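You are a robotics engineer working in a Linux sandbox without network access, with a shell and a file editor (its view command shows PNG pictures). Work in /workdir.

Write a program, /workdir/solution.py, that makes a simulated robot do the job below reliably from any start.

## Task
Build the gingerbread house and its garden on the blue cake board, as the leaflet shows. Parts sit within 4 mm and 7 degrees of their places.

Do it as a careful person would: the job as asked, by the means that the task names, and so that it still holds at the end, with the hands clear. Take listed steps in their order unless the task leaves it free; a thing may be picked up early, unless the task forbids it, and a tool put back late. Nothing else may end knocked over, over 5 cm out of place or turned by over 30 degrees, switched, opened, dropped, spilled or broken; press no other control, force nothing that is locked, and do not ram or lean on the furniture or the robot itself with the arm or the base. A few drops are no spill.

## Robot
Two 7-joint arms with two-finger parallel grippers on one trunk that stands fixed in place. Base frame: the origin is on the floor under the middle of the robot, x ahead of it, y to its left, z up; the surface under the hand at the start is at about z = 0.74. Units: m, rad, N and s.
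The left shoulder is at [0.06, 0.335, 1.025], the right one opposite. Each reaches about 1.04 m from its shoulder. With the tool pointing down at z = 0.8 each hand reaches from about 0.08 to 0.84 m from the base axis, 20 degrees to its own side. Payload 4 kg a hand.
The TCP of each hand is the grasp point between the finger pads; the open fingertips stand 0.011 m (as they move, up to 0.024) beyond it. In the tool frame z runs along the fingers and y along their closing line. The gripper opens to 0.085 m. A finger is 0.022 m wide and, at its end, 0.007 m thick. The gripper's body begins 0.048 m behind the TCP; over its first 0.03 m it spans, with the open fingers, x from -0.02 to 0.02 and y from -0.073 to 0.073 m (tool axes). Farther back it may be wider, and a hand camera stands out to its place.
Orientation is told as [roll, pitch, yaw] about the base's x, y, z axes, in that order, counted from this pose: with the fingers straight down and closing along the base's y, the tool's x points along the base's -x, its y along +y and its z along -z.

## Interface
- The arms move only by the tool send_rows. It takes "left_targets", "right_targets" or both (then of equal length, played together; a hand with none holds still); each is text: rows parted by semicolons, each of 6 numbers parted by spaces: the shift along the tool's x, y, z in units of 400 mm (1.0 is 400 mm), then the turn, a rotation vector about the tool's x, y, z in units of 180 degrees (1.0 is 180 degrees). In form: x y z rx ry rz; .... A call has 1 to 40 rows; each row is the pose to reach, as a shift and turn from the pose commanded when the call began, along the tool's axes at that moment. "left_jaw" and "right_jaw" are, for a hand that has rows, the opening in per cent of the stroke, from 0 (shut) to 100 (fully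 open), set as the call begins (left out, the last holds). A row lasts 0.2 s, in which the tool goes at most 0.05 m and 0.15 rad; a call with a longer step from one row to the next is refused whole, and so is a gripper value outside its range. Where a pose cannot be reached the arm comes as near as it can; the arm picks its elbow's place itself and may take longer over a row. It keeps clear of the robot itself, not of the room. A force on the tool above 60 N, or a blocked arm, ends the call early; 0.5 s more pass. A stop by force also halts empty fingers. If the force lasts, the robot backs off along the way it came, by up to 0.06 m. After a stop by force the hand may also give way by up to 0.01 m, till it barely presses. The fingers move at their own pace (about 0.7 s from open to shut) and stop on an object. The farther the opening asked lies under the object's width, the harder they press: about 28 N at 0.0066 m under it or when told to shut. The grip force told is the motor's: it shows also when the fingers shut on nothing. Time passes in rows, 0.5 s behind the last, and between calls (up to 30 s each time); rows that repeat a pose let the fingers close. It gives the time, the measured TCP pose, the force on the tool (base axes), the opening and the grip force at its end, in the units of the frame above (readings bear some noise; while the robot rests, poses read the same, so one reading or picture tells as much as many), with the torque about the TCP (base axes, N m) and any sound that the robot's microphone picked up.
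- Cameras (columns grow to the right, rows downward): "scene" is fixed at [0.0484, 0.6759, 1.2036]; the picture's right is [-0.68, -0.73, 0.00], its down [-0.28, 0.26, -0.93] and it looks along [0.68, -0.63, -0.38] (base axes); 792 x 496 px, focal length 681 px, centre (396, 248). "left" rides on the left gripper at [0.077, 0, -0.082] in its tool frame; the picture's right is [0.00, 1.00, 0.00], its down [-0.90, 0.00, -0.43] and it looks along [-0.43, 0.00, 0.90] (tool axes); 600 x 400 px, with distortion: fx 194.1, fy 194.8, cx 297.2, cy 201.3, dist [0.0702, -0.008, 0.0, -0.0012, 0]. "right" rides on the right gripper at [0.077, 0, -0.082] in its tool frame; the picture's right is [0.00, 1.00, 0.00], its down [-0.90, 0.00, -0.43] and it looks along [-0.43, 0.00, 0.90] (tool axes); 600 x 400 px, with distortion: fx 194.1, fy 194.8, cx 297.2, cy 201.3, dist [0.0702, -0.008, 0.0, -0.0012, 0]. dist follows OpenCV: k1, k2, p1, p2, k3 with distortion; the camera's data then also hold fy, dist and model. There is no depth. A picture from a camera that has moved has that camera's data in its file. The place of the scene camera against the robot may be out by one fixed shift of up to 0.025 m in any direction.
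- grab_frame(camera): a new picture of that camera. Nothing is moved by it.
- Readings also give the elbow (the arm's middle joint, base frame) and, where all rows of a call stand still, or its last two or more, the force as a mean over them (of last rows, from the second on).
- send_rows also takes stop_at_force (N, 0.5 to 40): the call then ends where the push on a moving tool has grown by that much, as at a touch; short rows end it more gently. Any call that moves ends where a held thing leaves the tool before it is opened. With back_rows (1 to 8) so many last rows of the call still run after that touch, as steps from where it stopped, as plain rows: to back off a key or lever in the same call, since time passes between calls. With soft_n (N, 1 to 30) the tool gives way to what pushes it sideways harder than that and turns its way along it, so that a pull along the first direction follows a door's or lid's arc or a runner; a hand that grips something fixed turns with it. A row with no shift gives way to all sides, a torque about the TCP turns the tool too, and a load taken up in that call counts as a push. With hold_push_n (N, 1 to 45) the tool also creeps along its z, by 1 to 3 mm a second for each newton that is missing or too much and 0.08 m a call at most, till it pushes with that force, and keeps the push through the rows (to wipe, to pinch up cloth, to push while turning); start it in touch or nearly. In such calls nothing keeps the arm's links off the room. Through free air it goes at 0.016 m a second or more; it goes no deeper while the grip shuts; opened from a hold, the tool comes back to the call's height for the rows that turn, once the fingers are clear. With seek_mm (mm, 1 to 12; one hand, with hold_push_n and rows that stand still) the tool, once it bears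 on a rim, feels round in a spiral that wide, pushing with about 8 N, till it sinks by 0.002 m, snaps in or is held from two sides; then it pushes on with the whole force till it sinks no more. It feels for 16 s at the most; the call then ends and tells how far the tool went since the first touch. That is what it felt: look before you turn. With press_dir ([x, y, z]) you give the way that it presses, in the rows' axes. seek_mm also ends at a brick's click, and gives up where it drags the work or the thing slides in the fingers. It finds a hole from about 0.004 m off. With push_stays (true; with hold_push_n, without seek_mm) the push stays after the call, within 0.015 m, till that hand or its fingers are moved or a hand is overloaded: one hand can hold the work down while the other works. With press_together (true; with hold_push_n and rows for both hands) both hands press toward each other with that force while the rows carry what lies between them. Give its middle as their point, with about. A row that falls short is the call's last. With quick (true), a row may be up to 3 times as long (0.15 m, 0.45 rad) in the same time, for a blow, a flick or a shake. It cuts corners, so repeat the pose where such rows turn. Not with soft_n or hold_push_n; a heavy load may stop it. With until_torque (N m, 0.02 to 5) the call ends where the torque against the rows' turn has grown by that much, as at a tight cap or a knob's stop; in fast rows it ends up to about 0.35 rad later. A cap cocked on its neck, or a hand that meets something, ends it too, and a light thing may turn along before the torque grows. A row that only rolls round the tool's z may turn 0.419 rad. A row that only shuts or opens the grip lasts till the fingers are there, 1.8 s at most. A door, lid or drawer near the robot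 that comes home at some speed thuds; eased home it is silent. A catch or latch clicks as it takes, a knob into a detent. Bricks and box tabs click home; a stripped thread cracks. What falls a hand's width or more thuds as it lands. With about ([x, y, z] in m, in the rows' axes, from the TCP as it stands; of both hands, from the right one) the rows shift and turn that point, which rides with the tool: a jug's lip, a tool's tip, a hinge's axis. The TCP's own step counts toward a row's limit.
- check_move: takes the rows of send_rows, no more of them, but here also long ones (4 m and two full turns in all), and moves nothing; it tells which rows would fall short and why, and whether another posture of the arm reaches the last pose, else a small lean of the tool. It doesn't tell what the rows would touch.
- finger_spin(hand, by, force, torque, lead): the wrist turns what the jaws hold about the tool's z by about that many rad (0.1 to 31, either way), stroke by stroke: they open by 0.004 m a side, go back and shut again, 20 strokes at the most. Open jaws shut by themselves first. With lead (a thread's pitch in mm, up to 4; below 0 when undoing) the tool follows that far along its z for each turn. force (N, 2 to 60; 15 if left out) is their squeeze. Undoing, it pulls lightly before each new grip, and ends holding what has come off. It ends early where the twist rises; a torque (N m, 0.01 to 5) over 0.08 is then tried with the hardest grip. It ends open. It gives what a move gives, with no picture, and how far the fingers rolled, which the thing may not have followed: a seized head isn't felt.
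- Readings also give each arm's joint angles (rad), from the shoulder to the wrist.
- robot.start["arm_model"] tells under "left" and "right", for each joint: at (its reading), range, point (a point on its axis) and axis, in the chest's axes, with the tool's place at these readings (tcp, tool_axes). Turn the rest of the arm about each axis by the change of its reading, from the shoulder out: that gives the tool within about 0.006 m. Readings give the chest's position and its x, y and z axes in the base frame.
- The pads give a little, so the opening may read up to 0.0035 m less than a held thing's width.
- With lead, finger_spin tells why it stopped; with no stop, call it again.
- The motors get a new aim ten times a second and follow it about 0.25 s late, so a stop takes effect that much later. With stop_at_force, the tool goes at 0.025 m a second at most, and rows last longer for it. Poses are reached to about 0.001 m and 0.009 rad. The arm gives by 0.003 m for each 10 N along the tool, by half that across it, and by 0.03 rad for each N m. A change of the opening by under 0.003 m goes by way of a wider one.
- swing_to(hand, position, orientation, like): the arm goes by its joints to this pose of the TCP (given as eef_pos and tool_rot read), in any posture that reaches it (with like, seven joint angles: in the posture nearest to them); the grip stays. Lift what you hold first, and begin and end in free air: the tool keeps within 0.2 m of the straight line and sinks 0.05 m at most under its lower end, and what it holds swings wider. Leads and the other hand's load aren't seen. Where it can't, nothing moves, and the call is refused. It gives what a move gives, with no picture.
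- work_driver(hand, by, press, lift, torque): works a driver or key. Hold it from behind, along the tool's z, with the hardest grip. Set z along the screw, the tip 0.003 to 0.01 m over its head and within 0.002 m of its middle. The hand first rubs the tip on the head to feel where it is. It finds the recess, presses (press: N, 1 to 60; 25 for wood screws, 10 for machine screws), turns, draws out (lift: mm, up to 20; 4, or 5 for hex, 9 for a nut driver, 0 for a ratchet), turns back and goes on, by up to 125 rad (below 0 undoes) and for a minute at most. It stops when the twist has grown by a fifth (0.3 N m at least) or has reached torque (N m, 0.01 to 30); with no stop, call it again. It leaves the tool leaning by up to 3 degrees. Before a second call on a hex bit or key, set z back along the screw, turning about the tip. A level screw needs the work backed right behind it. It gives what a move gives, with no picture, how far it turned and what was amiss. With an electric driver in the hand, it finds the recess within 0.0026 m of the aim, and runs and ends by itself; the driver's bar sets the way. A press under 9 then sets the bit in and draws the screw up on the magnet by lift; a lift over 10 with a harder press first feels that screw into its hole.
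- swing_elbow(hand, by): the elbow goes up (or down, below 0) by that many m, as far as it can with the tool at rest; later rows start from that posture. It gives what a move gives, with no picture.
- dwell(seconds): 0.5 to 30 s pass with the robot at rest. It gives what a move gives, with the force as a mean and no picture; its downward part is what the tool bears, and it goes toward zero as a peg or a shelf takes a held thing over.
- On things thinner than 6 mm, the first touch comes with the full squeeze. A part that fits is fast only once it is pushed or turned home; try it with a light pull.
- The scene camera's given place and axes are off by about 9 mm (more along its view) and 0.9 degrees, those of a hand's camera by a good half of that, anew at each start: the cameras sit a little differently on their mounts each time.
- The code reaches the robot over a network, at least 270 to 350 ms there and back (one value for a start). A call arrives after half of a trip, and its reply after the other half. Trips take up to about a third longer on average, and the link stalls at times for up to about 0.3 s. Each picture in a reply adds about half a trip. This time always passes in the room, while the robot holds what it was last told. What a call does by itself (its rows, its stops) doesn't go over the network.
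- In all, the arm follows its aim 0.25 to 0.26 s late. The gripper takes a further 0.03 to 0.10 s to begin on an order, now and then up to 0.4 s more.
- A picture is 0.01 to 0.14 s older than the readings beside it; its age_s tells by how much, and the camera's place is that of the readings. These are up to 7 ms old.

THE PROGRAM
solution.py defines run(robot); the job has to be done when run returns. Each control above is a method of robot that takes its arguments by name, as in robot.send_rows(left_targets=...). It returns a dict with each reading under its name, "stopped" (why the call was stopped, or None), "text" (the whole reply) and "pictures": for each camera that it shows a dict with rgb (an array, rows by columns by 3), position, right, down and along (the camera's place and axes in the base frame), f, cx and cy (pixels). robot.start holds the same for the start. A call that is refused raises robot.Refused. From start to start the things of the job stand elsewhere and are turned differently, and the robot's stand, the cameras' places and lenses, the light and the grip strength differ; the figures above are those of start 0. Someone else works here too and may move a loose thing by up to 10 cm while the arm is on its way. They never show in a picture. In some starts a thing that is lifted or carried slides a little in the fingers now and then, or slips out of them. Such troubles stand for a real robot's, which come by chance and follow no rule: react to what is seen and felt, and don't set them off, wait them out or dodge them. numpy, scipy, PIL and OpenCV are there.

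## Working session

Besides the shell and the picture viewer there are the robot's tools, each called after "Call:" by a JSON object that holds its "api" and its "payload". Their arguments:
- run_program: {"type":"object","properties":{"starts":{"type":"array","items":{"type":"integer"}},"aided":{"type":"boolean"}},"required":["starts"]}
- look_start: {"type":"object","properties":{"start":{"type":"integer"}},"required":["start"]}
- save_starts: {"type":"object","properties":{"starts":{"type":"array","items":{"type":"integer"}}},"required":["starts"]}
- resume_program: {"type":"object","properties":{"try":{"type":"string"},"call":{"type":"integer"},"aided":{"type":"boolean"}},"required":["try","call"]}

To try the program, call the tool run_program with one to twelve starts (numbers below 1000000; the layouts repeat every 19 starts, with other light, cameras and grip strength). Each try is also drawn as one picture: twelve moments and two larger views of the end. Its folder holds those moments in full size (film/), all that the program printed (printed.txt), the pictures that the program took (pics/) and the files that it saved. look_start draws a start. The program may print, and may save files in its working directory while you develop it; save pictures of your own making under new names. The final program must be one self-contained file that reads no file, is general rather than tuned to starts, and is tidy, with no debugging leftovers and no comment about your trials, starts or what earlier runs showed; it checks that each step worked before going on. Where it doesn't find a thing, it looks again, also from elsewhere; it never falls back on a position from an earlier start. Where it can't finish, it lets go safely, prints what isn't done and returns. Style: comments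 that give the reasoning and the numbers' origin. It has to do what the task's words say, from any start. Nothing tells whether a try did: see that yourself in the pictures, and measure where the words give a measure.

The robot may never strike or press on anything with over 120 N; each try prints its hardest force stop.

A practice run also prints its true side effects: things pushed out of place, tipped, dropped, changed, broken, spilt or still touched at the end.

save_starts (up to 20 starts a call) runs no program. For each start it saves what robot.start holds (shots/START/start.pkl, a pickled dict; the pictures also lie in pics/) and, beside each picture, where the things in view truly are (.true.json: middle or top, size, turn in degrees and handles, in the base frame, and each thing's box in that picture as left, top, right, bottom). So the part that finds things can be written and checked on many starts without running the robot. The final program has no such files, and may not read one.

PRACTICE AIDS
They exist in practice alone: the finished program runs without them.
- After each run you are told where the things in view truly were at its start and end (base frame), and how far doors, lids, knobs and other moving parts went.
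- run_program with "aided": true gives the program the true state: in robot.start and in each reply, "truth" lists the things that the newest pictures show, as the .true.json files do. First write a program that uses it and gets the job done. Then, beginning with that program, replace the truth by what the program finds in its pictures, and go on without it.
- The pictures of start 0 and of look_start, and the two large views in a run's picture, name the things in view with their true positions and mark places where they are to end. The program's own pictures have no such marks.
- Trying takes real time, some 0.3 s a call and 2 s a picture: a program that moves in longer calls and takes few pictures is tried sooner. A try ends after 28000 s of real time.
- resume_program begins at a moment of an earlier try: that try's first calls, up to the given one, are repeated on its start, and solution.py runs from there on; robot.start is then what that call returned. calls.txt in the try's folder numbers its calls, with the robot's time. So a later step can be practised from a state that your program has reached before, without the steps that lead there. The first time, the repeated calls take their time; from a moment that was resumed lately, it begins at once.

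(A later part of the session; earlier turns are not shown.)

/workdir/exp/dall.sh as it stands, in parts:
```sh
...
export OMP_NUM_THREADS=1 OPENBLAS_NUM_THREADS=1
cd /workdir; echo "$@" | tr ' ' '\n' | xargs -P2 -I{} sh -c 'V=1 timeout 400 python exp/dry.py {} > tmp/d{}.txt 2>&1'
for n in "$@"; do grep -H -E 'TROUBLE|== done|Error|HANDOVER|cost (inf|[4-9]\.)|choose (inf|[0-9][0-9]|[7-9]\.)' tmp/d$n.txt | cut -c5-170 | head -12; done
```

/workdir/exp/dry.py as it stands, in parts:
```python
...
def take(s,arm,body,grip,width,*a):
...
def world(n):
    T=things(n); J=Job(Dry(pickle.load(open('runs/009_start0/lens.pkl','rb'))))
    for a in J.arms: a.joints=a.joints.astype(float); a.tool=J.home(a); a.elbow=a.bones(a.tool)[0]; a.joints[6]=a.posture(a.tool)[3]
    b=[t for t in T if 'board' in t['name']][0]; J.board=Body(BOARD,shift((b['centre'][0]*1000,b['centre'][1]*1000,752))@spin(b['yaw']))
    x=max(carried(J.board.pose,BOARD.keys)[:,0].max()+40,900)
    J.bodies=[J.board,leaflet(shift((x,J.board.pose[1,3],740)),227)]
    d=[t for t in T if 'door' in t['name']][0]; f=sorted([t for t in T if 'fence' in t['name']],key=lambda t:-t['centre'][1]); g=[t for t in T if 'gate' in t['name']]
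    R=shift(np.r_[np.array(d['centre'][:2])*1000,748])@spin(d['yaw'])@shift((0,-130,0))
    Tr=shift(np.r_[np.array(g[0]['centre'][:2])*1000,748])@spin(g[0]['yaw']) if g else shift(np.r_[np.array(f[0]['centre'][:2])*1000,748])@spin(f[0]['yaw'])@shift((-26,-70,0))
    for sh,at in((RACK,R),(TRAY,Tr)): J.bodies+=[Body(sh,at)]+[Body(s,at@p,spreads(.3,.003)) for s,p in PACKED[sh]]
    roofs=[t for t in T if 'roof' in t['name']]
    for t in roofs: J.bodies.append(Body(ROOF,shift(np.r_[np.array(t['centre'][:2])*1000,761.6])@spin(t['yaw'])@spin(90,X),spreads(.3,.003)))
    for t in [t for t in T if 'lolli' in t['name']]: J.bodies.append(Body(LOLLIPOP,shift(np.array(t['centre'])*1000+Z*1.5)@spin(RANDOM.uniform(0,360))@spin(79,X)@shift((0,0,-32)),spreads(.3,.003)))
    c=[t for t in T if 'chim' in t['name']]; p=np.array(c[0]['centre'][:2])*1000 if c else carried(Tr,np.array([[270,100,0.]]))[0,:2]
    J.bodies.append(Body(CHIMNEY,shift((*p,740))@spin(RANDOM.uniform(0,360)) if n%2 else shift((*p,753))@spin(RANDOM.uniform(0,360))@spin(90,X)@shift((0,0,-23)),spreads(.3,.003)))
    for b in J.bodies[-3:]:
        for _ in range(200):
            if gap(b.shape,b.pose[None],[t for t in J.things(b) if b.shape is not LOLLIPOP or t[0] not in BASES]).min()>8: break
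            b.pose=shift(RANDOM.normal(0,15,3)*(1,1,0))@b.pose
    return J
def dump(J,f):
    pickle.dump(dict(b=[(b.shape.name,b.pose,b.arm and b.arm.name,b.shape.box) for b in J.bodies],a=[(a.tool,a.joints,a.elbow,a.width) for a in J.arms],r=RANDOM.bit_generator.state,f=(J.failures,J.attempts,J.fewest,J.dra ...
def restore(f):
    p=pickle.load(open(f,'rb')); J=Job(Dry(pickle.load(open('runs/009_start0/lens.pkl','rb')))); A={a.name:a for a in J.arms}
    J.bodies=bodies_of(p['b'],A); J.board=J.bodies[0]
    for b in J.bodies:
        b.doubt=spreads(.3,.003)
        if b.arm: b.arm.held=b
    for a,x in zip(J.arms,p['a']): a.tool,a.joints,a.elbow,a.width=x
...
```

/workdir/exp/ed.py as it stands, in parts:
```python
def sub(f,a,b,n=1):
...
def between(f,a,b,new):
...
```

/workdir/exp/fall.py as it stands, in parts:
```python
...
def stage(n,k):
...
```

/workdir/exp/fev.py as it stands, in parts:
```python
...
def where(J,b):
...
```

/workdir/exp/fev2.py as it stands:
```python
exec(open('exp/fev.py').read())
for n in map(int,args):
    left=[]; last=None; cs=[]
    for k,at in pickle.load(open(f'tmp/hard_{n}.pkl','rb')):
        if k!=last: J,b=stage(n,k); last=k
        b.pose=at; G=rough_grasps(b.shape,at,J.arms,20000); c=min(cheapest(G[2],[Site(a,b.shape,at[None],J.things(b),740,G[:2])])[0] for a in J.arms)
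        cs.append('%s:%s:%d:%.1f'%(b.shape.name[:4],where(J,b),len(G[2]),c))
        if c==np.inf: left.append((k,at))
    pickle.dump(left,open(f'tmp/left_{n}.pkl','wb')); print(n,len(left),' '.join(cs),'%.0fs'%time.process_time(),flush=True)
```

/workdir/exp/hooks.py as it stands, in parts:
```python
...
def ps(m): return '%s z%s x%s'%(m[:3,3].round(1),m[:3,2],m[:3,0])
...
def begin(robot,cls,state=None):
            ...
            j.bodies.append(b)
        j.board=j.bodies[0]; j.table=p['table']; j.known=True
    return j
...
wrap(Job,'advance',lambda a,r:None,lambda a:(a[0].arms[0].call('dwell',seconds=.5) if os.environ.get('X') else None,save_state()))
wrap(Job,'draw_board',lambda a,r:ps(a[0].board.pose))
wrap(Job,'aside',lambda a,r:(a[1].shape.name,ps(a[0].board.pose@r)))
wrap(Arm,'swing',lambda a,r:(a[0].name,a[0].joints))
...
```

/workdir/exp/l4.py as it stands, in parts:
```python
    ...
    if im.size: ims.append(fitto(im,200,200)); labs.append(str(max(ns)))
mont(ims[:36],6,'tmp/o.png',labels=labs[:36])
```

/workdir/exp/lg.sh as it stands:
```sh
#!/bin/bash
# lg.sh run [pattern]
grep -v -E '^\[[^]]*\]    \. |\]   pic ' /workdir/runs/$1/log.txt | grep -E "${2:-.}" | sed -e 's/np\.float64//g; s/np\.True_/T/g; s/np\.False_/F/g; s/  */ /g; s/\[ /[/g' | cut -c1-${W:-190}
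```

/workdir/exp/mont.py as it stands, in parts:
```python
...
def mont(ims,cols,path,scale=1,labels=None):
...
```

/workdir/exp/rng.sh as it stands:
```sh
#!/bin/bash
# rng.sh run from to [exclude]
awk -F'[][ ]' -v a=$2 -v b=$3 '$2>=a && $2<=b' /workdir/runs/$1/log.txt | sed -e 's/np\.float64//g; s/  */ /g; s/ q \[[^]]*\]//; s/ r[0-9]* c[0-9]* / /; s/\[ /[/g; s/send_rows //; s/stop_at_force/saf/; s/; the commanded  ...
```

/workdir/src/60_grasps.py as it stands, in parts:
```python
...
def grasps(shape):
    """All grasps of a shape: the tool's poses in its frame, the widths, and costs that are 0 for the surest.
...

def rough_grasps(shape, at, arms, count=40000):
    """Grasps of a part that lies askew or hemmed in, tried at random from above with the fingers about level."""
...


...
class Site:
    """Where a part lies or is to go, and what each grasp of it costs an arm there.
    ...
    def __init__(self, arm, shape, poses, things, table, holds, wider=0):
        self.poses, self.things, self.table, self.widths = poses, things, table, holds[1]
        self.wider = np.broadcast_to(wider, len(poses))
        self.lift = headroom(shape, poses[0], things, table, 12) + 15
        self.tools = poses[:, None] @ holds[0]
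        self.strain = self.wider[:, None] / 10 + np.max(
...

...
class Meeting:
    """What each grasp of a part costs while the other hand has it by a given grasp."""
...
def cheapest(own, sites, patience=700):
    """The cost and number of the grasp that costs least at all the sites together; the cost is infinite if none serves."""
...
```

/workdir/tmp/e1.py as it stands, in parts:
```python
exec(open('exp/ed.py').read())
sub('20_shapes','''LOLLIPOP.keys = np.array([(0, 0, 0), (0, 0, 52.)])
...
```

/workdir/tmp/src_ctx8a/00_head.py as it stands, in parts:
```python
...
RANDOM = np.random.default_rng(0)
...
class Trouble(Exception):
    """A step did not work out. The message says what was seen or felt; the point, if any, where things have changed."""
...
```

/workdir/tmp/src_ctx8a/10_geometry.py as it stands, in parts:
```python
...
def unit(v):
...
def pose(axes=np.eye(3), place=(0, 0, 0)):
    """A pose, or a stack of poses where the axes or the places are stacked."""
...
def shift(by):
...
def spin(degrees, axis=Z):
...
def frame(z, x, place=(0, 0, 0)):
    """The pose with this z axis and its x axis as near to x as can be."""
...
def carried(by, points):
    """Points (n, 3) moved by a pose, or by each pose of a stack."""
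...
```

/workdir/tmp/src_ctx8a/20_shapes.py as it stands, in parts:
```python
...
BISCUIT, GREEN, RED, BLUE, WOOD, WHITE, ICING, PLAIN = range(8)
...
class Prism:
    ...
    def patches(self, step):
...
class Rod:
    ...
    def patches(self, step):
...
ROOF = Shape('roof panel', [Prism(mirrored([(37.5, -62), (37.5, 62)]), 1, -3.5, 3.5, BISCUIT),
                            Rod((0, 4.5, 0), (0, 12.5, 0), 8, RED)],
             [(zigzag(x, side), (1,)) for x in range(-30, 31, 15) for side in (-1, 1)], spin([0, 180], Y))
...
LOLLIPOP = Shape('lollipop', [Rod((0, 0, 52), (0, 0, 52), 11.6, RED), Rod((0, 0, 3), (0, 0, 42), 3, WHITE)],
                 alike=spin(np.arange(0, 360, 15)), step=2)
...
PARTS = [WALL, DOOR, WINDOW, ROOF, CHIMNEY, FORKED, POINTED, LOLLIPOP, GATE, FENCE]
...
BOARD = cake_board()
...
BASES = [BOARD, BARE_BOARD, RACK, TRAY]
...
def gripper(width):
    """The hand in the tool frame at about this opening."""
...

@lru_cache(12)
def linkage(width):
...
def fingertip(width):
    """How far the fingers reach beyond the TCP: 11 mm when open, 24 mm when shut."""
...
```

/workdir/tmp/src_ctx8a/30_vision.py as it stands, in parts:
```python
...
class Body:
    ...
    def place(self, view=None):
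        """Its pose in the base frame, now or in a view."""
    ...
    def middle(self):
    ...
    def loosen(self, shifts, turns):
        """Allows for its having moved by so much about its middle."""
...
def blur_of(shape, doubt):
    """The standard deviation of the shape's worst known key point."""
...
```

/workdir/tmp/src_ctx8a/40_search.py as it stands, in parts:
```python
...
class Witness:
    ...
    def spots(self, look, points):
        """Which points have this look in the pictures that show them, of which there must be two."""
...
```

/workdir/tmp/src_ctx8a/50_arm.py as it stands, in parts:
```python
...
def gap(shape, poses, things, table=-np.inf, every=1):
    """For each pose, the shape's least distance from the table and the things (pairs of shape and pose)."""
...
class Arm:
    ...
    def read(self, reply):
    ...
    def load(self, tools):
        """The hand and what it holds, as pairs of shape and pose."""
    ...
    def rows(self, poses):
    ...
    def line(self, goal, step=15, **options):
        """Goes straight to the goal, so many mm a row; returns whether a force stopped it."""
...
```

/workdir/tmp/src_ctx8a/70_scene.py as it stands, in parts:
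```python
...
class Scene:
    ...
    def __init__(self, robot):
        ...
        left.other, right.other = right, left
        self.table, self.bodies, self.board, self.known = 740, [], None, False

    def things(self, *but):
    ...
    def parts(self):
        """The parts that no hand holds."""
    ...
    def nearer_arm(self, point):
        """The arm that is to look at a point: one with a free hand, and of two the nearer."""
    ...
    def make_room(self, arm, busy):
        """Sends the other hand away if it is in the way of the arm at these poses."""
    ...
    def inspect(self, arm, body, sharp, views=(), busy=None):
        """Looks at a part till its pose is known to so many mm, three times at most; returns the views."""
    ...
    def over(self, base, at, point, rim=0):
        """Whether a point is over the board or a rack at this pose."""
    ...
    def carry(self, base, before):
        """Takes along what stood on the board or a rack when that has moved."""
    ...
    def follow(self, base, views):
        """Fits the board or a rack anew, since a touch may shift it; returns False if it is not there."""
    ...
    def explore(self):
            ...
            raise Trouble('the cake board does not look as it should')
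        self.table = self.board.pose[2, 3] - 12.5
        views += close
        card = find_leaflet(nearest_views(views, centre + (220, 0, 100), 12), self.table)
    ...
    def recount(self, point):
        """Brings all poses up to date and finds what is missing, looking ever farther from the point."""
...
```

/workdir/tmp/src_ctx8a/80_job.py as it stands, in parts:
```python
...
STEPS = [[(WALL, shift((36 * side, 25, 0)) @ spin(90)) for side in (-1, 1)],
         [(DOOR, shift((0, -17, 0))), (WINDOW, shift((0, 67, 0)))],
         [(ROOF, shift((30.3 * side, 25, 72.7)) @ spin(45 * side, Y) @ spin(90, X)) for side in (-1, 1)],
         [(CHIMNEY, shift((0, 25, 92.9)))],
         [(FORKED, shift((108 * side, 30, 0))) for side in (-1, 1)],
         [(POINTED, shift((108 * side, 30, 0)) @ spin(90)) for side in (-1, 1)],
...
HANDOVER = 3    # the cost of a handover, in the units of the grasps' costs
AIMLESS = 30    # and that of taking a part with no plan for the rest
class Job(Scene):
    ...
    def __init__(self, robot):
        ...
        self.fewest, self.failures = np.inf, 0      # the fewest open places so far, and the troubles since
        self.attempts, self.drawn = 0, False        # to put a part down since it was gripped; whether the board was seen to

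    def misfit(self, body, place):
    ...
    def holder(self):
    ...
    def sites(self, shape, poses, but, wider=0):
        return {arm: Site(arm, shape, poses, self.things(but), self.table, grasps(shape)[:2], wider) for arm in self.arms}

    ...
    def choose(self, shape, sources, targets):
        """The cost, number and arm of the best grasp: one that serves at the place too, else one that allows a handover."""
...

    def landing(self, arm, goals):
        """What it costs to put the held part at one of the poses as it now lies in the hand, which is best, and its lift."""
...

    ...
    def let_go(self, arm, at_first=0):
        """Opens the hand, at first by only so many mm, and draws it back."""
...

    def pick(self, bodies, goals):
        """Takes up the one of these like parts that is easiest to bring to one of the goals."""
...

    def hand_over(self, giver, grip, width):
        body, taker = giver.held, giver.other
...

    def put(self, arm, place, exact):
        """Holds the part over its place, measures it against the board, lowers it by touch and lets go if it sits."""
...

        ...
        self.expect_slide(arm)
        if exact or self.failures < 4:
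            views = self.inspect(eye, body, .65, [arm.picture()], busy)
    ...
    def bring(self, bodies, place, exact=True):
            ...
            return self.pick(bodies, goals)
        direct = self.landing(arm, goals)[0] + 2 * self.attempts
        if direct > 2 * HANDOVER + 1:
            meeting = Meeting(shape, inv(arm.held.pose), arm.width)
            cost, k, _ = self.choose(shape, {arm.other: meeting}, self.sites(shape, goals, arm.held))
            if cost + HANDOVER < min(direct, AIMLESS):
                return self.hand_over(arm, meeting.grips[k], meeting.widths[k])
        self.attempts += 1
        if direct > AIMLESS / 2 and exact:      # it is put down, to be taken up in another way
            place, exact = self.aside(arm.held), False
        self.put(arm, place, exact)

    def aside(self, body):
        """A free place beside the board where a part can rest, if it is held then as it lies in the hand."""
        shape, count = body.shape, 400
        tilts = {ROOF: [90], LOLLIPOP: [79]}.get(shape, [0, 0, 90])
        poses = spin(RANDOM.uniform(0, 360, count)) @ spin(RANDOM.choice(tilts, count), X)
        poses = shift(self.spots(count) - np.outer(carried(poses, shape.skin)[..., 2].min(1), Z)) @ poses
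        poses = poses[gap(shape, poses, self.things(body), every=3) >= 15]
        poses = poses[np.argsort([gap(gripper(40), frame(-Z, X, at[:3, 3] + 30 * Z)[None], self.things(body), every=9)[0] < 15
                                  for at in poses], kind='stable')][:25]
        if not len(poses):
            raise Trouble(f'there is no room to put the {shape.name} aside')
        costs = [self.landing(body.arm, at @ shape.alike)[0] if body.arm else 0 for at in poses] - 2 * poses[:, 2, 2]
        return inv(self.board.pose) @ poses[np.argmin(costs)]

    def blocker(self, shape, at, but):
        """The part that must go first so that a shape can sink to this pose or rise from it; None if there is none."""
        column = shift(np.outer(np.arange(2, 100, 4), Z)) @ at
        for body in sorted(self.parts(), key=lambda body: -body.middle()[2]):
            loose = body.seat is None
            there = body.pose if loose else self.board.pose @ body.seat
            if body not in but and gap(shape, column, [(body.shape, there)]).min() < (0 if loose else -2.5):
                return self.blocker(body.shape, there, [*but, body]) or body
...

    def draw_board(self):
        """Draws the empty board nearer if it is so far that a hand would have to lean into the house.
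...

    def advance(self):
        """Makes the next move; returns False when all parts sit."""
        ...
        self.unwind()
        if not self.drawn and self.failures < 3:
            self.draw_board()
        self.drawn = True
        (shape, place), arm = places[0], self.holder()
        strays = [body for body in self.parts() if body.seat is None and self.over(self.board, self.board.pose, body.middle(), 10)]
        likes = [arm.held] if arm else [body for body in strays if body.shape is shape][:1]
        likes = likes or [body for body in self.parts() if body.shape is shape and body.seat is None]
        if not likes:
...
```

```bash
cd /workdir; export OMP_NUM_THREADS=1 OPENBLAS_NUM_THREADS=1; sed -i 's/@lru_cache(12)/@lru_cache(None)/' src/20_shapes.py; timeout 570 python exp/fev2.py 0 1 3 4 & timeout 570 python exp/fev2.py 2 7 12 17; wait; free -m | head -2
```

```text
0 1 door:cake:384:8.6 wind:tabl:58:10.8 fork:cake:3602:5.9 fork:cake:3309:9.5 fork:tabl:874:8.4 fork:rack:3476:8.8 poin:rack:1773:7.2 poin:tabl:89:10.6 poin:cake+:1582:6.6 poin:cake:1094:8.5 poin:cake:1144:7.0 poin:rack:479:7.6 poin:cake+:849:6.7 loll:cake:5530:6.0 loll:cake:4960:inf loll:cake:5063:8.0 loll:cake:3895:7.1 gate:cake+:5638:8.6 fenc:cake:3674:12.5 82s
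2 6 wall:cake:1272:2.0 door:rack:379:10.8 wind:cake:190:8.5 fork:tabl:300:9.6 fork:rack:3092:6.2 fork:cake:4375:5.8 poin:tabl:643:8.2 poin:cake:1489:7.0 poin:cake+:2421:inf loll:cake:2734:inf loll:tabl:463:4.9 loll:cake:861:inf loll:cake+:3113:inf loll:cake:5572:inf loll:cake:5406:8.8 loll:cake:5590:inf fenc:cake:1317:8.8 fenc:tabl:1754:8.9 fenc:cake+:2128:5.9 85s
7 2 fork:cake:3419:5.8 poin:tabl:2747:8.5 poin:cake:1458:6.8 poin:cake:1306:6.3 poin:rack:1720:6.6 loll:cake:5897:inf loll:cake:5513:inf fenc:cake+:2194:9.7 132s
1 0 door:rack+:85:4.1 wind:cake+:24:12.7 poin:cake:1745:7.1 poin:rack:2063:5.1 poin:cake:956:5.6 poin:cake:1672:6.3 poin:rack:1662:8.8 poin:rack:1748:7.0 loll:cake:5613:11.2 gate:cake:5529:8.6 fenc:cake+:3331:6.0 fenc:cake+:1503:9.3 143s
12 0 wall:rack:1841:7.3 wall:rack:1140:6.6 wall:rack:1884:10.1 wall:tabl:2029:6.1 door:tabl:200:10.4 fork:tray:5232:9.0 poin:rack:1684:5.5 gate:cake:3930:8.0 gate:cake:6394:9.6 183s
17 2 wind:tabl:389:8.8 poin:cake:620:4.6 loll:cake:2077:4.9 loll:cake+:4304:7.1 gate:cake+:2569:inf gate:cake:2202:7.7 fenc:cake+:1279:inf 199s
3 2 wall:cake:1522:6.5 wind:cake:179:6.3 fork:cake:4364:5.8 poin:cake:1236:7.6 poin:cake:2771:7.9 poin:cake:1634:6.3 poin:tabl:3133:8.6 loll:cake+:5648:9.0 gate:cake+:4657:inf gate:cake+:5308:inf fenc:cake+:2222:7.7 fenc:cake+:2855:10.9 fenc:cake:3351:10.3 202s
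4 0 fork:cake:3260:6.3 poin:cake:2250:6.4 loll:cake:5910:9.4 212s
               total        used        free      shared  buff/cache   available
Mem:            3987         343        3583          13         286        3643
```

```bash
cd /workdir; export OMP_NUM_THREADS=1 OPENBLAS_NUM_THREADS=1; cat > exp/fdraw.py <<'E'
exec(open('exp/fev.py').read())
def sketch(J,b,extra=(),S=300,R=130):
    c=b.middle(); im=np.full((S,S,3),235,np.uint8); rows=[]
    col={BISCUIT:(170,110,50),GREEN:(40,140,40),RED:(220,20,20),BLUE:(70,110,190),WOOD:(220,180,120),WHITE:(255,255,255),ICING:(255,255,255),PLAIN:(120,120,120)}
    for sh,at,hi in [(x.shape,x.place(),x is b) for x in J.bodies if x.shape.name!='leaflet']+[(s,a,0) for s,a in extra]:
        pa=sh.patches(1.5 if sh in PARTS else 2.5 if sh in BASES else 3,icing=False); P=carried(at,pa['at']); n=pa['normal']@at[:3,:3].T
        C=np.array([col[l] for l in pa['look']])*(.6+.4*np.clip(n@unit(np.array([-.3,.3,1])),0,1))[:,None]
        if hi: C=C*.5+np.array([128,0,128])
        rows.append(np.c_[P,C])
    A=np.vstack(rows); A=A[np.argsort(A[:,2])]; u=((c[1]-A[:,1])/R*S/2+S/2).astype(int); v=((c[0]-A[:,0])/R*S/2+S/2).astype(int); m=(u>1)&(u<S-2)&(v>1)&(v<S-2)
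    for du in(-1,0,1):
        for dv in(-1,0,1): im[v[m]+dv,u[m]+du]=A[m,3:]
    return im
if os.environ.get('FD'):
  ims=[];labs=[]
  for n in map(int,args):
    for k,at in pickle.load(open(f'tmp/left_{n}.pkl','rb')):
        J,b=stage(n,k); b.pose=at; ims.append(sketch(J,b)); labs.append('%d %d %s'%(n,k,b.middle().round().astype(int)))
  mont(ims,4,'tmp/o.png',labels=labs)
E
FD=1 python exp/fdraw.py 0 2 3 7 17
```

```text
(no output)
```

View /workdir/tmp/o.png

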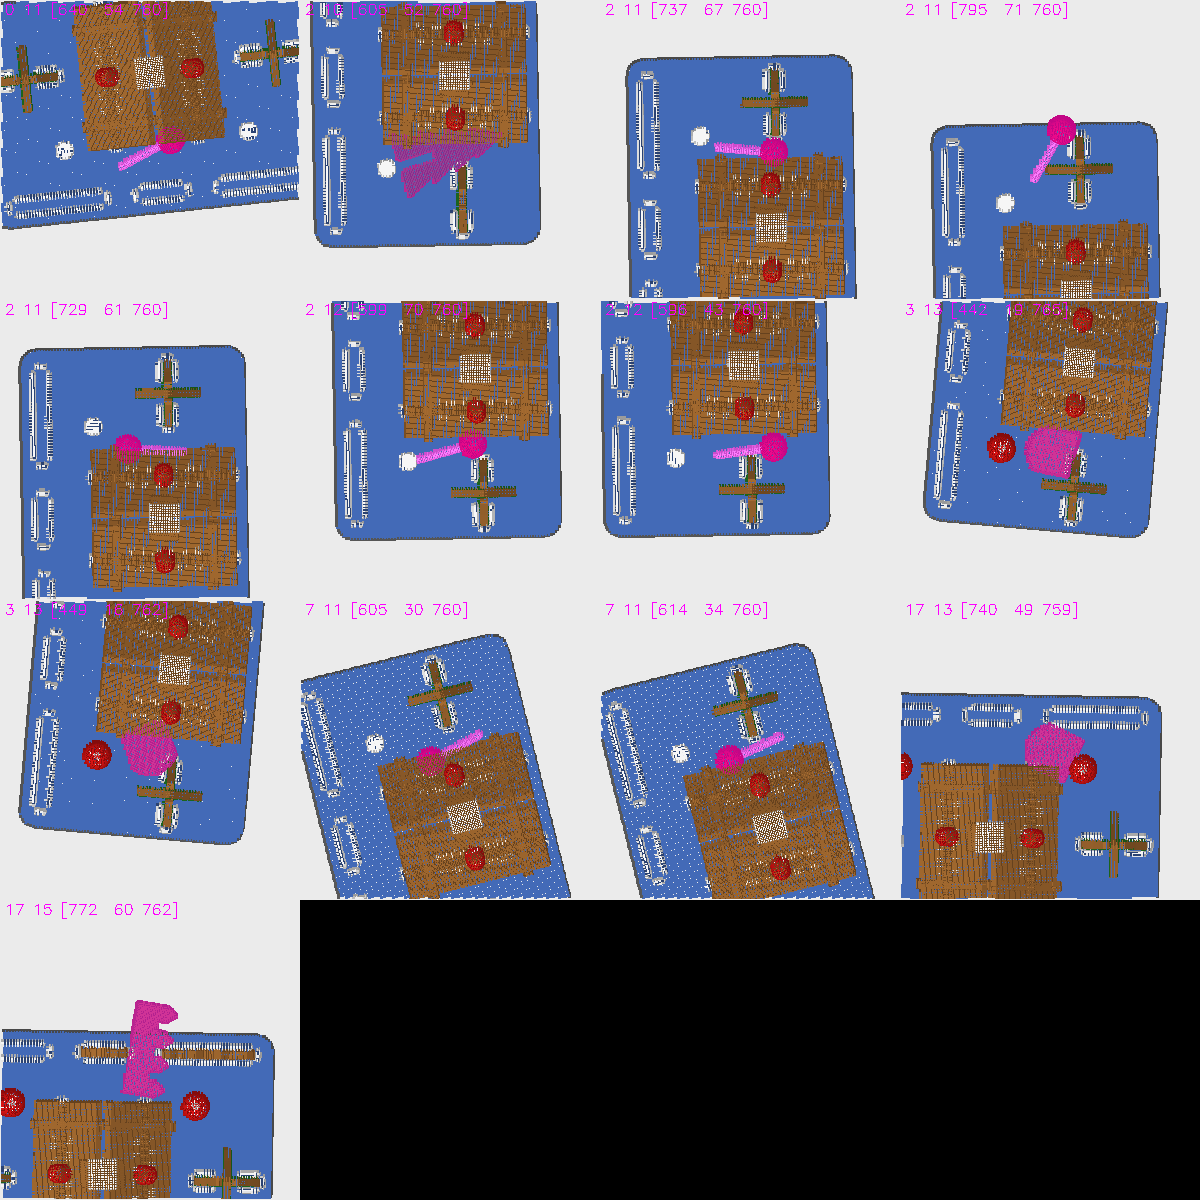

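```bash
cd /workdir; W=175 exp/lg.sh 014_start36 'follow cake|search_base cake|TAKE|PRINT|calibrate|RECOUNT' | head -24; W=170 exp/rng.sh 014_start36 150 166 'pic|audit'; for r in runs/01[134]*; do echo -n "$(basename $r): "; grep -E "follow|search_base" $r/log.txt | grep -cE "follow.*False"; done
```

```text
[62 r97 c5 s72] search_base cake board [725.4 103. 749.8] z[0. -0. 1.] x[0.02 1. 0. ] (3.4s)
[147 r229 c11 s186] calibrate True [729.2 101.9 752.5] z[-0. 0. 1.] x[0.02 1. -0. ] [array([0.75, -1.7 , 3.66, -5.58, 14.6 , -1.3 ]), array([-1.64, -3.38, 12.02, 3.41, 0.44, -
[147 r320 c37 s186] follow cake board True [15, 14, 18, 17, 16] moved [0.2 -0.2 0.1 0. 0. 0. ] [2641. 0.82] (0.5s)
[147 r693 c109 s186] TAKE left cake board w18.6 at [36. 25. 25.] z [0. 0. -1.] y [-1. 0. 0.] lean 0 wider () [729. 102. 753.]
[164 r741 c111 s239] PRINT Trouble: the fingers shut to 0.2 mm on the cake board, not 18.6.
[164 r741 c111 s239] RECOUNT [729. 102. 753.]
[189 r778 c112 s270] follow cake board True [26, 24, 25] moved [-0.3 -0.3 0.3 0.1 0. 0. ] [1691. 0.81] (0.5s)
[189 r799 c126 s270] TAKE left cake board w18.6 at [36. 25. 25.] z [0. 0. -1.] y [-1. 0. 0.] lean 0 wider () [730. 101. 753.]
[209 r845 c128 s313] PRINT Trouble: the fingers shut to 0.0 mm on the cake board, not 18.6.
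[209 r845 c128 s313] RECOUNT [730. 101. 753.]
[232 r881 c130 s341] follow cake board False [29, 31, 30] moved [0. 0. 0. 0. -0. -0.] [1542. 0.1] (0.5s)
[232 r886 c132 s341] search_base cake board [785.2 96.3 752.1] z[-0. 0. 1.] x[0.05 1. -0. ] (2.1s)
[232 r899 c137 s341] TAKE left cake board w18.6 at [36. 29. 27.] z [-0. -0.17 -0.98] y [-1. 0. 0.] lean 10 wider () [785. 96. 753.]
[250 r943 c140 s375] PRINT Trouble: the fingers shut to 0.0 mm on the cake board, not 18.6.
[250 r943 c140 s375] RECOUNT [785. 97. 753.]
[284 r1000 c141 s420] follow cake board True [36, 34, 35] moved [-0.1 -0.4 0.2 0. 0. -0.1] [1706. 0.81] (0.5s)
[306 r1057 c151 s456] TAKE left wall w7.0 at [-0. -0. 52.] z [-0.26 0. -0.97] y [0. 1. 0.] lean 15 wider ((0.0),) [590. 395. 776.]
[335 r1125 c156 s501] follow cake board True [41, 42] moved [0. -0.2 0. -0. -0. 0.1] [887. 0.85] (0.2s)
[342 r1144 c157 s512] follow cake board True [43, 44] moved [-0.2 0.2 0. -0. -0. 0. ] [876. 0.82] (0.3s)
[346 r1156 c158 s517] follow cake board True [45, 46] moved [0.1 -0. -0.1 -0. 0. -0. ] [928. 0.83] (0.3s)
[354 r1175 c162 s533] TAKE left wall w7.0 at [13. -0. 52.] z [-0.26 0. -0.97] y [0. 1. 0.] lean 15 wider ((0.0),) [653. 380. 775.]
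[381 r1229 c167 s574] follow cake board True [50, 51] moved [0.1 0. 0.2 0. 0. -0. ] [851. 0.83] (0.2s)
[389 r1247 c168 s585] follow cake board True [52, 53] moved [-0.2 0.1 0.1 -0. 0. 0. ] [821. 0.8] (0.3s)
[393 r1257 c169 s591] follow cake board True [54, 55] moved [0. 0. -0.2 -0. -0. 0. ] [918. 0.84] (0.3s)
[151 s222] . left 6 [662.2 102.2 898.1] F [-0.1, 1.2, 0.8] w 0.0285 
[153 s225] . left 7 [704.9 139. 889.2] F [-0.3, -0.5, 1.1] w 0.0285 
[156 s227] . left 2 [705.2 138.9 822.5] F [0.2, 0.0, 0.1] w 0.0285 
[157 s227] measure cake board True [23] moved [-0.6 0. -0.4 -0.1 -0.1 0. ] blur 0.77 fit 545 0.79 credit 0.98 47326 (0.3s)
[158 s230] . left 1 [705.2 138.2 823.1] F [0.2, -0.8, 0.0] w 0.0285 
[159 s232] . left 9 {'saf': 7} [705.4 138. 777.8] F [1.1, 0.0, 0.4] w 0.0285 
[160 s234] . left 1 [704.9 138.3 778.2] F [0.3, 0.9, 0.1] w 0.0285 
[161 s234] . left 1 [705.2 138.3 778.3] F [1.0, -0.2, -0.1] w 0.0285 
[162 s236] . left 1 {'left_jaw': 0.0} [706. 137.5 780.9] F [1.4, -0.5, 0.8] w 0.0002 stopped in row 1 (left hand): the held thing left the tool 
[163 s237] . left 1 {'left_jaw': 32.94} [705.9 137.5 780.7] F [0.1, 0.1, -0.8] w 0.0279 
[164 s239] . left 6 [705.3 138.4 824. ] F [0.2, 0.5, -0.1] w 0.0279 
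[164 s239] PRINT Trouble: the fingers shut to 0.2 mm on the cake board, not 18.6.
[164 s239] RECOUNT [729. 102. 753.]
[166 s242] . left 5 [653.4 63.4 964.1] F [0.2, -0.5, -0.8] w 0.0279 
011_start0: 0
011_start1: 0
011_start3: 0
011_start4: 0
011_start5: 0
013_start1: 0
013_start3: 0
013_start5: 0
013_start6: 0
014_start20: 0
014_start21: 0
014_start23: 0
014_start25: 0
014_start26: 0
014_start32: 2
014_start36: 1
```

```bash
cd /workdir; export OMP_NUM_THREADS=1 OPENBLAS_NUM_THREADS=1; python - <<'E'
exec(open('exp/ed.py').read())
sub('60_grasps',"count=40000","count=20000")
sub('60_grasps','''        self.poses, self.things, self.table, self.widths = poses, things, table, holds[1]
''','''        self.arm, self.poses, self.things, self.table = arm, poses, things, table
        self.grips, self.widths = holds[:2]
''')
sub('60_grasps',"self.tools = poses[:, None] @ holds[0]","self.tools = poses[:, None] @ self.grips")
sub('80_job',"self.table, grasps(shape)[:2], wider)","self.table, grasps(shape), wider)")
sub('80_job','''        self.attempts, self.drawn = 0, False        # to put a part down since it was gripped; whether the board was seen to
''','''        self.attempts, self.draws = 0, 0            # to pass a part on since it was gripped; to draw the board nearer
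''')
sub('80_job','''    def landing(self''','''    def easiest(self, body, holds, things, floor):
        """The cost, number and site of the best of these grasps of a body, whatever is to follow."""
        sites = [Site(arm, body.shape, body.pose[None], things, floor, holds) for arm in self.arms]
        costs = holds[2] + RANDOM.uniform(0, min(self.failures, 3), len(holds[2]))
        return min([(*cheapest(costs, [site]), site) for site in sites], key=lambda plan: plan[0])

    def hemmer(self, body, holds):
        """The part that must go first so that a hand gets at this one, of the latest step that helps; or None."""
        near = [other for other in self.parts() if other is not body and norm(other.middle() - body.middle()) < 130]
        near.sort(key=lambda other: -PARTS.index(other.shape) if other.seat is not None else -np.inf)
        for count, other in enumerate(near, 1):
            if self.easiest(body, holds, self.things(body, *near[:count]), self.table)[0] < np.inf:
                return self.blocker(other.shape, other.pose, [other, body]) or other
        return None

    def landing(self''')
between('80_job',"    def pick(self","    def hand_over(",'''    def seize(self, body, site, k):
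        """Takes a body by grasp k of a site."""
        twin = site.best[k][1]
        self.make_room(site.arm, shift(np.outer((0, site.lift), Z)) @ site.tools[twin, k])
        self.take(site.arm, body, site.grips[k], site.widths[k], site.wider[twin], inv(body.pose) @ site.poses[twin])

    def pick(self, bodies, goals, depth=0):
        """Takes up the one of these like parts that is easiest to bring to one of the goals.

        A fallen part is taken in any way that holds it, and one that is hemmed in is first freed of a neighbour.
        """
        shape, plans = bodies[0].shape, []
        for body in bodies:
            if blur_of(shape, body.doubt) > 1.2:
                body.loosen(3, .06)
                self.inspect(self.nearer_arm(body.middle()), body, .8)
            sources = self.sources(body)
            cost, k, arm = self.choose(shape, sources, self.sites(shape, goals, body))
            plans.append((cost, k, sources[arm], body))
            if cost < 2:
                break
        cost, k, site, body = min(plans, key=lambda plan: plan[0])
        if cost > AIMLESS + 6 or cost > 8 and self.failures > 3:
            holds = rough_grasps(shape, body.pose, self.arms)
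            rough = self.easiest(body, holds, self.things(body), self.table)
            if rough[0] < cost - AIMLESS or rough[0] < np.inf and self.failures > 3 and RANDOM.random() < .5:
                cost, k, site = rough
        if cost == np.inf:
            neighbour = depth < 2 and self.hemmer(body, holds)
            if not neighbour:
                raise Trouble(f'no hand can take the {shape.name} where it lies', body.middle())
            return self.pick([neighbour], self.board.pose @ self.aside(neighbour) @ neighbour.shape.alike, depth + 1)
        self.seize(body, site, k)
        if site.arm.line(shift(site.lift * Z) @ site.arm.tool, 6):
            raise Trouble(f'the {shape.name} does not come free')

''')
sub('80_job',"if exact or self.failures < 4:","if exact or self.attempts < 6:")
between('80_job',"        direct = self.landing(arm, goals)[0] + 2 * self.attempts","    def blocker(",'''        direct = self.landing(arm, goals)[0] + 2 * self.attempts
        self.attempts += 1
        if direct > 2 * HANDOVER + 1 and self.attempts < 5:
            meeting = Meeting(shape, inv(arm.held.pose), arm.width)
            cost, k, _ = self.choose(shape, {arm.other: meeting}, self.sites(shape, goals, arm.held))
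            if cost + HANDOVER < min(direct, AIMLESS):
                return self.hand_over(arm, meeting.grips[k], meeting.widths[k])
        if direct > AIMLESS / 2 and exact:      # it is put down, to be taken up in another way
            place, exact = self.aside(arm.held), False
        self.put(arm, place, exact)

    def aside(self, body):
        """A free place beside the board where a part can rest, if it is held then as it lies in the hand.

        One that lies askew in the hand may also be set down on its lowest corner, to sink flat from there.
        """
        shape, count = body.shape, 400
        tilts = {ROOF: [90], LOLLIPOP: [79]}.get(shape, [0, 0, 90])
        rests = spin(RANDOM.choice(tilts, count), X)
        askew = (np.arange(count) % 4 == 0) & bool(body.arm)
        rests[askew] = pose(body.place()[:3, :3])
        poses = spin(RANDOM.uniform(0, 360, count)) @ rests
        poses = shift(self.spots(count) + np.outer(3 * askew - carried(poses, shape.skin)[..., 2].min(1), Z)) @ poses
        free = np.flatnonzero(gap(shape, poses, self.things(body), every=3) >= 15)
        if not len(free):
            raise Trouble(f'there is no room to put the {shape.name} aside')
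        hands = frame(-Z, X, poses[free, :3, 3] + 30 * Z)
        free = free[np.argsort(gap(gripper(40), hands, self.things(body), every=9) < 15, kind='stable')][:30]
        costs = [self.landing(body.arm, at @ shape.alike)[0] if body.arm else 0 for at in poses[free]]
        return inv(self.board.pose) @ poses[free[np.argmin(costs + np.where(askew, 8, -2 * poses[:, 2, 2])[free])]]

''')
between('80_job',"    def draw_board(","    def advance(",'''    def draw_board(self, places):
        """Draws the board nearer by a lollipop's ring if it is so far that a hand would have to lean into the house.

        That begins with places 770 mm ahead. It comes at most 40 mm nearer than it stood at first, to stay within 5 cm.
        """
        board, before = self.board, self.board.pose
        if max((before @ place)[0, 3] for _, place in places) < 770 or self.draws > 3:
            return False
        others = [(body.shape, body.pose) for body in self.bodies if not self.over(board, before, body.middle())]
        gaps = gap(BOARD, shift(np.outer(np.arange(0, self.first_place[0] - before[0, 3] - 41, -5), X)) @ before, others)
        way = 5 * np.cumprod(gaps[1:] > np.minimum(gaps[:1] - 1, 5)).sum()
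        if way < 15:
            return False
        # The pads' lowest corner stays 2 mm above the board. A ring in line with the board's middle turns it least.
        rings, yaws, leans = zip(*itertools.product([place for _, place in STEPS[6]], range(0, 360, 15), range(-30, 31, 10)))
        tips = shift(np.outer(2 + 11 * abs(np.sin(np.radians(leans))), Z)) @ rings @ spin(yaws) @ spin(leans, Y) @ frame(-Z, X)
        holds = tips @ shift(-fingertip(15) * Z), np.full(len(tips), 15), abs((before @ tips - before)[:, 1, 3]) / 40
        cost, k, site = self.easiest(board, holds, self.things(board), before[2, 3])
        self.draws += 1
        if cost < np.inf:
            self.seize(board, site, k)
            try:
                site.arm.line(shift(-way * X) @ site.arm.aim, 3, stop_at_force=20)
            finally:
                self.let_go(site.arm)
                self.carry(board, before)
            self.recount(board.middle())
        return True

''')
sub('80_job','''        if not self.drawn and self.failures < 3:
            self.draw_board()
        self.drawn = True
        (shape, place), arm = places[0], self.holder()
''','''        (shape, place), arm = places[0], self.holder()
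        if not arm and self.draw_board(places):
            return True
''')
sub('70_scene',"self.table, self.bodies, self.board, self.known = 740, [], None, False","self.table, self.bodies, self.known = 740, [], False\n        self.board = self.first_place = None")
sub('70_scene',"        self.table = self.board.pose[2, 3] - 12.5\n","        self.first_place, self.table = self.board.pose[:3, 3], self.board.pose[2, 3] - 12.5\n")
s=open('exp/dry.py').read()
s=s.replace("J.fewest,J.drawn","J.fewest,J.draws").replace("    x=max(carried(J.board.pose","    J.first_place=J.board.pose[:3,3].copy()\n    x=max(carried(J.board.pose").replace("J.board=J.bodies[0]\n","J.board=J.bodies[0]; J.first_place=J.board.pose[:3,3]+40*X\n")
open('exp/dry.py','w').write(s)
s=open('exp/hooks.py').read()
s=s.replace("j.board=j.bodies[0]; j.table","j.board=j.bodies[0]; j.first_place=j.board.pose[:3,3]+40*X; j.table").replace("lambda a,r:ps(a[0].board.pose))\nwrap(Job,'aside'","lambda a,r:ps(a[0].board.pose) if r else None)\nwrap(Job,'easiest',lambda a,r:(a[1].shape.name,len(a[2][0]),'%.1f'%r[0],r[2].arm.name))\nwrap(Job,'hemmer',lambda a,r:(r and r.shape.name,))\nwrap(Job,'aside'")
open('exp/hooks.py','w').write(s)
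E
grep -n "PARTS = " src/20_shapes.py; cat exp/dall.sh; (timeout 500 python exp/dry.py 17 > tmp/d17.txt 2>&1 &  timeout 500 python exp/dry.py 2 > tmp/d2.txt 2>&1; wait); for f in tmp/d17.txt tmp/d2.txt; do grep -E "board|TROUBLE|==|Error|File" $f | cut -c1-160; done
```

```text
239:PARTS = [WALL, DOOR, WINDOW, ROOF, CHIMNEY, FORKED, POINTED, LOLLIPOP, GATE, FENCE]
#!/bin/bash
export OMP_NUM_THREADS=1 OPENBLAS_NUM_THREADS=1
cd /workdir; echo "$@" | tr ' ' '\n' | xargs -P2 -I{} sh -c 'V=1 timeout 400 python exp/dry.py {} > tmp/d{}.txt 2>&1'
for n in "$@"; do grep -H -E 'TROUBLE|== done|Error|HANDOVER|cost (inf|[4-9]\.)|choose (inf|[0-9][0-9]|[7-9]\.)' tmp/d$n.txt | cut -c5-170 | head -12; done
== layout 17 missing []
   take left cake board w15 at [ 79. -31.  28.] z [ 0.04 -0.17 -0.98] y [-1.  -0.3  0. ] lean 10 wider 0 
== done 17 True calls 337 rows 2192 pics 132 cpu 80 MB 280
== layout 2 missing []
   take left cake board w15 at [ 80. -35.  26.] z [ 0.  0. -1.] y [ 0.3 -1.   0. ] lean 0 wider 0 
== done 2 True calls 318 rows 2010 pics 129 cpu 93 MB 287
```

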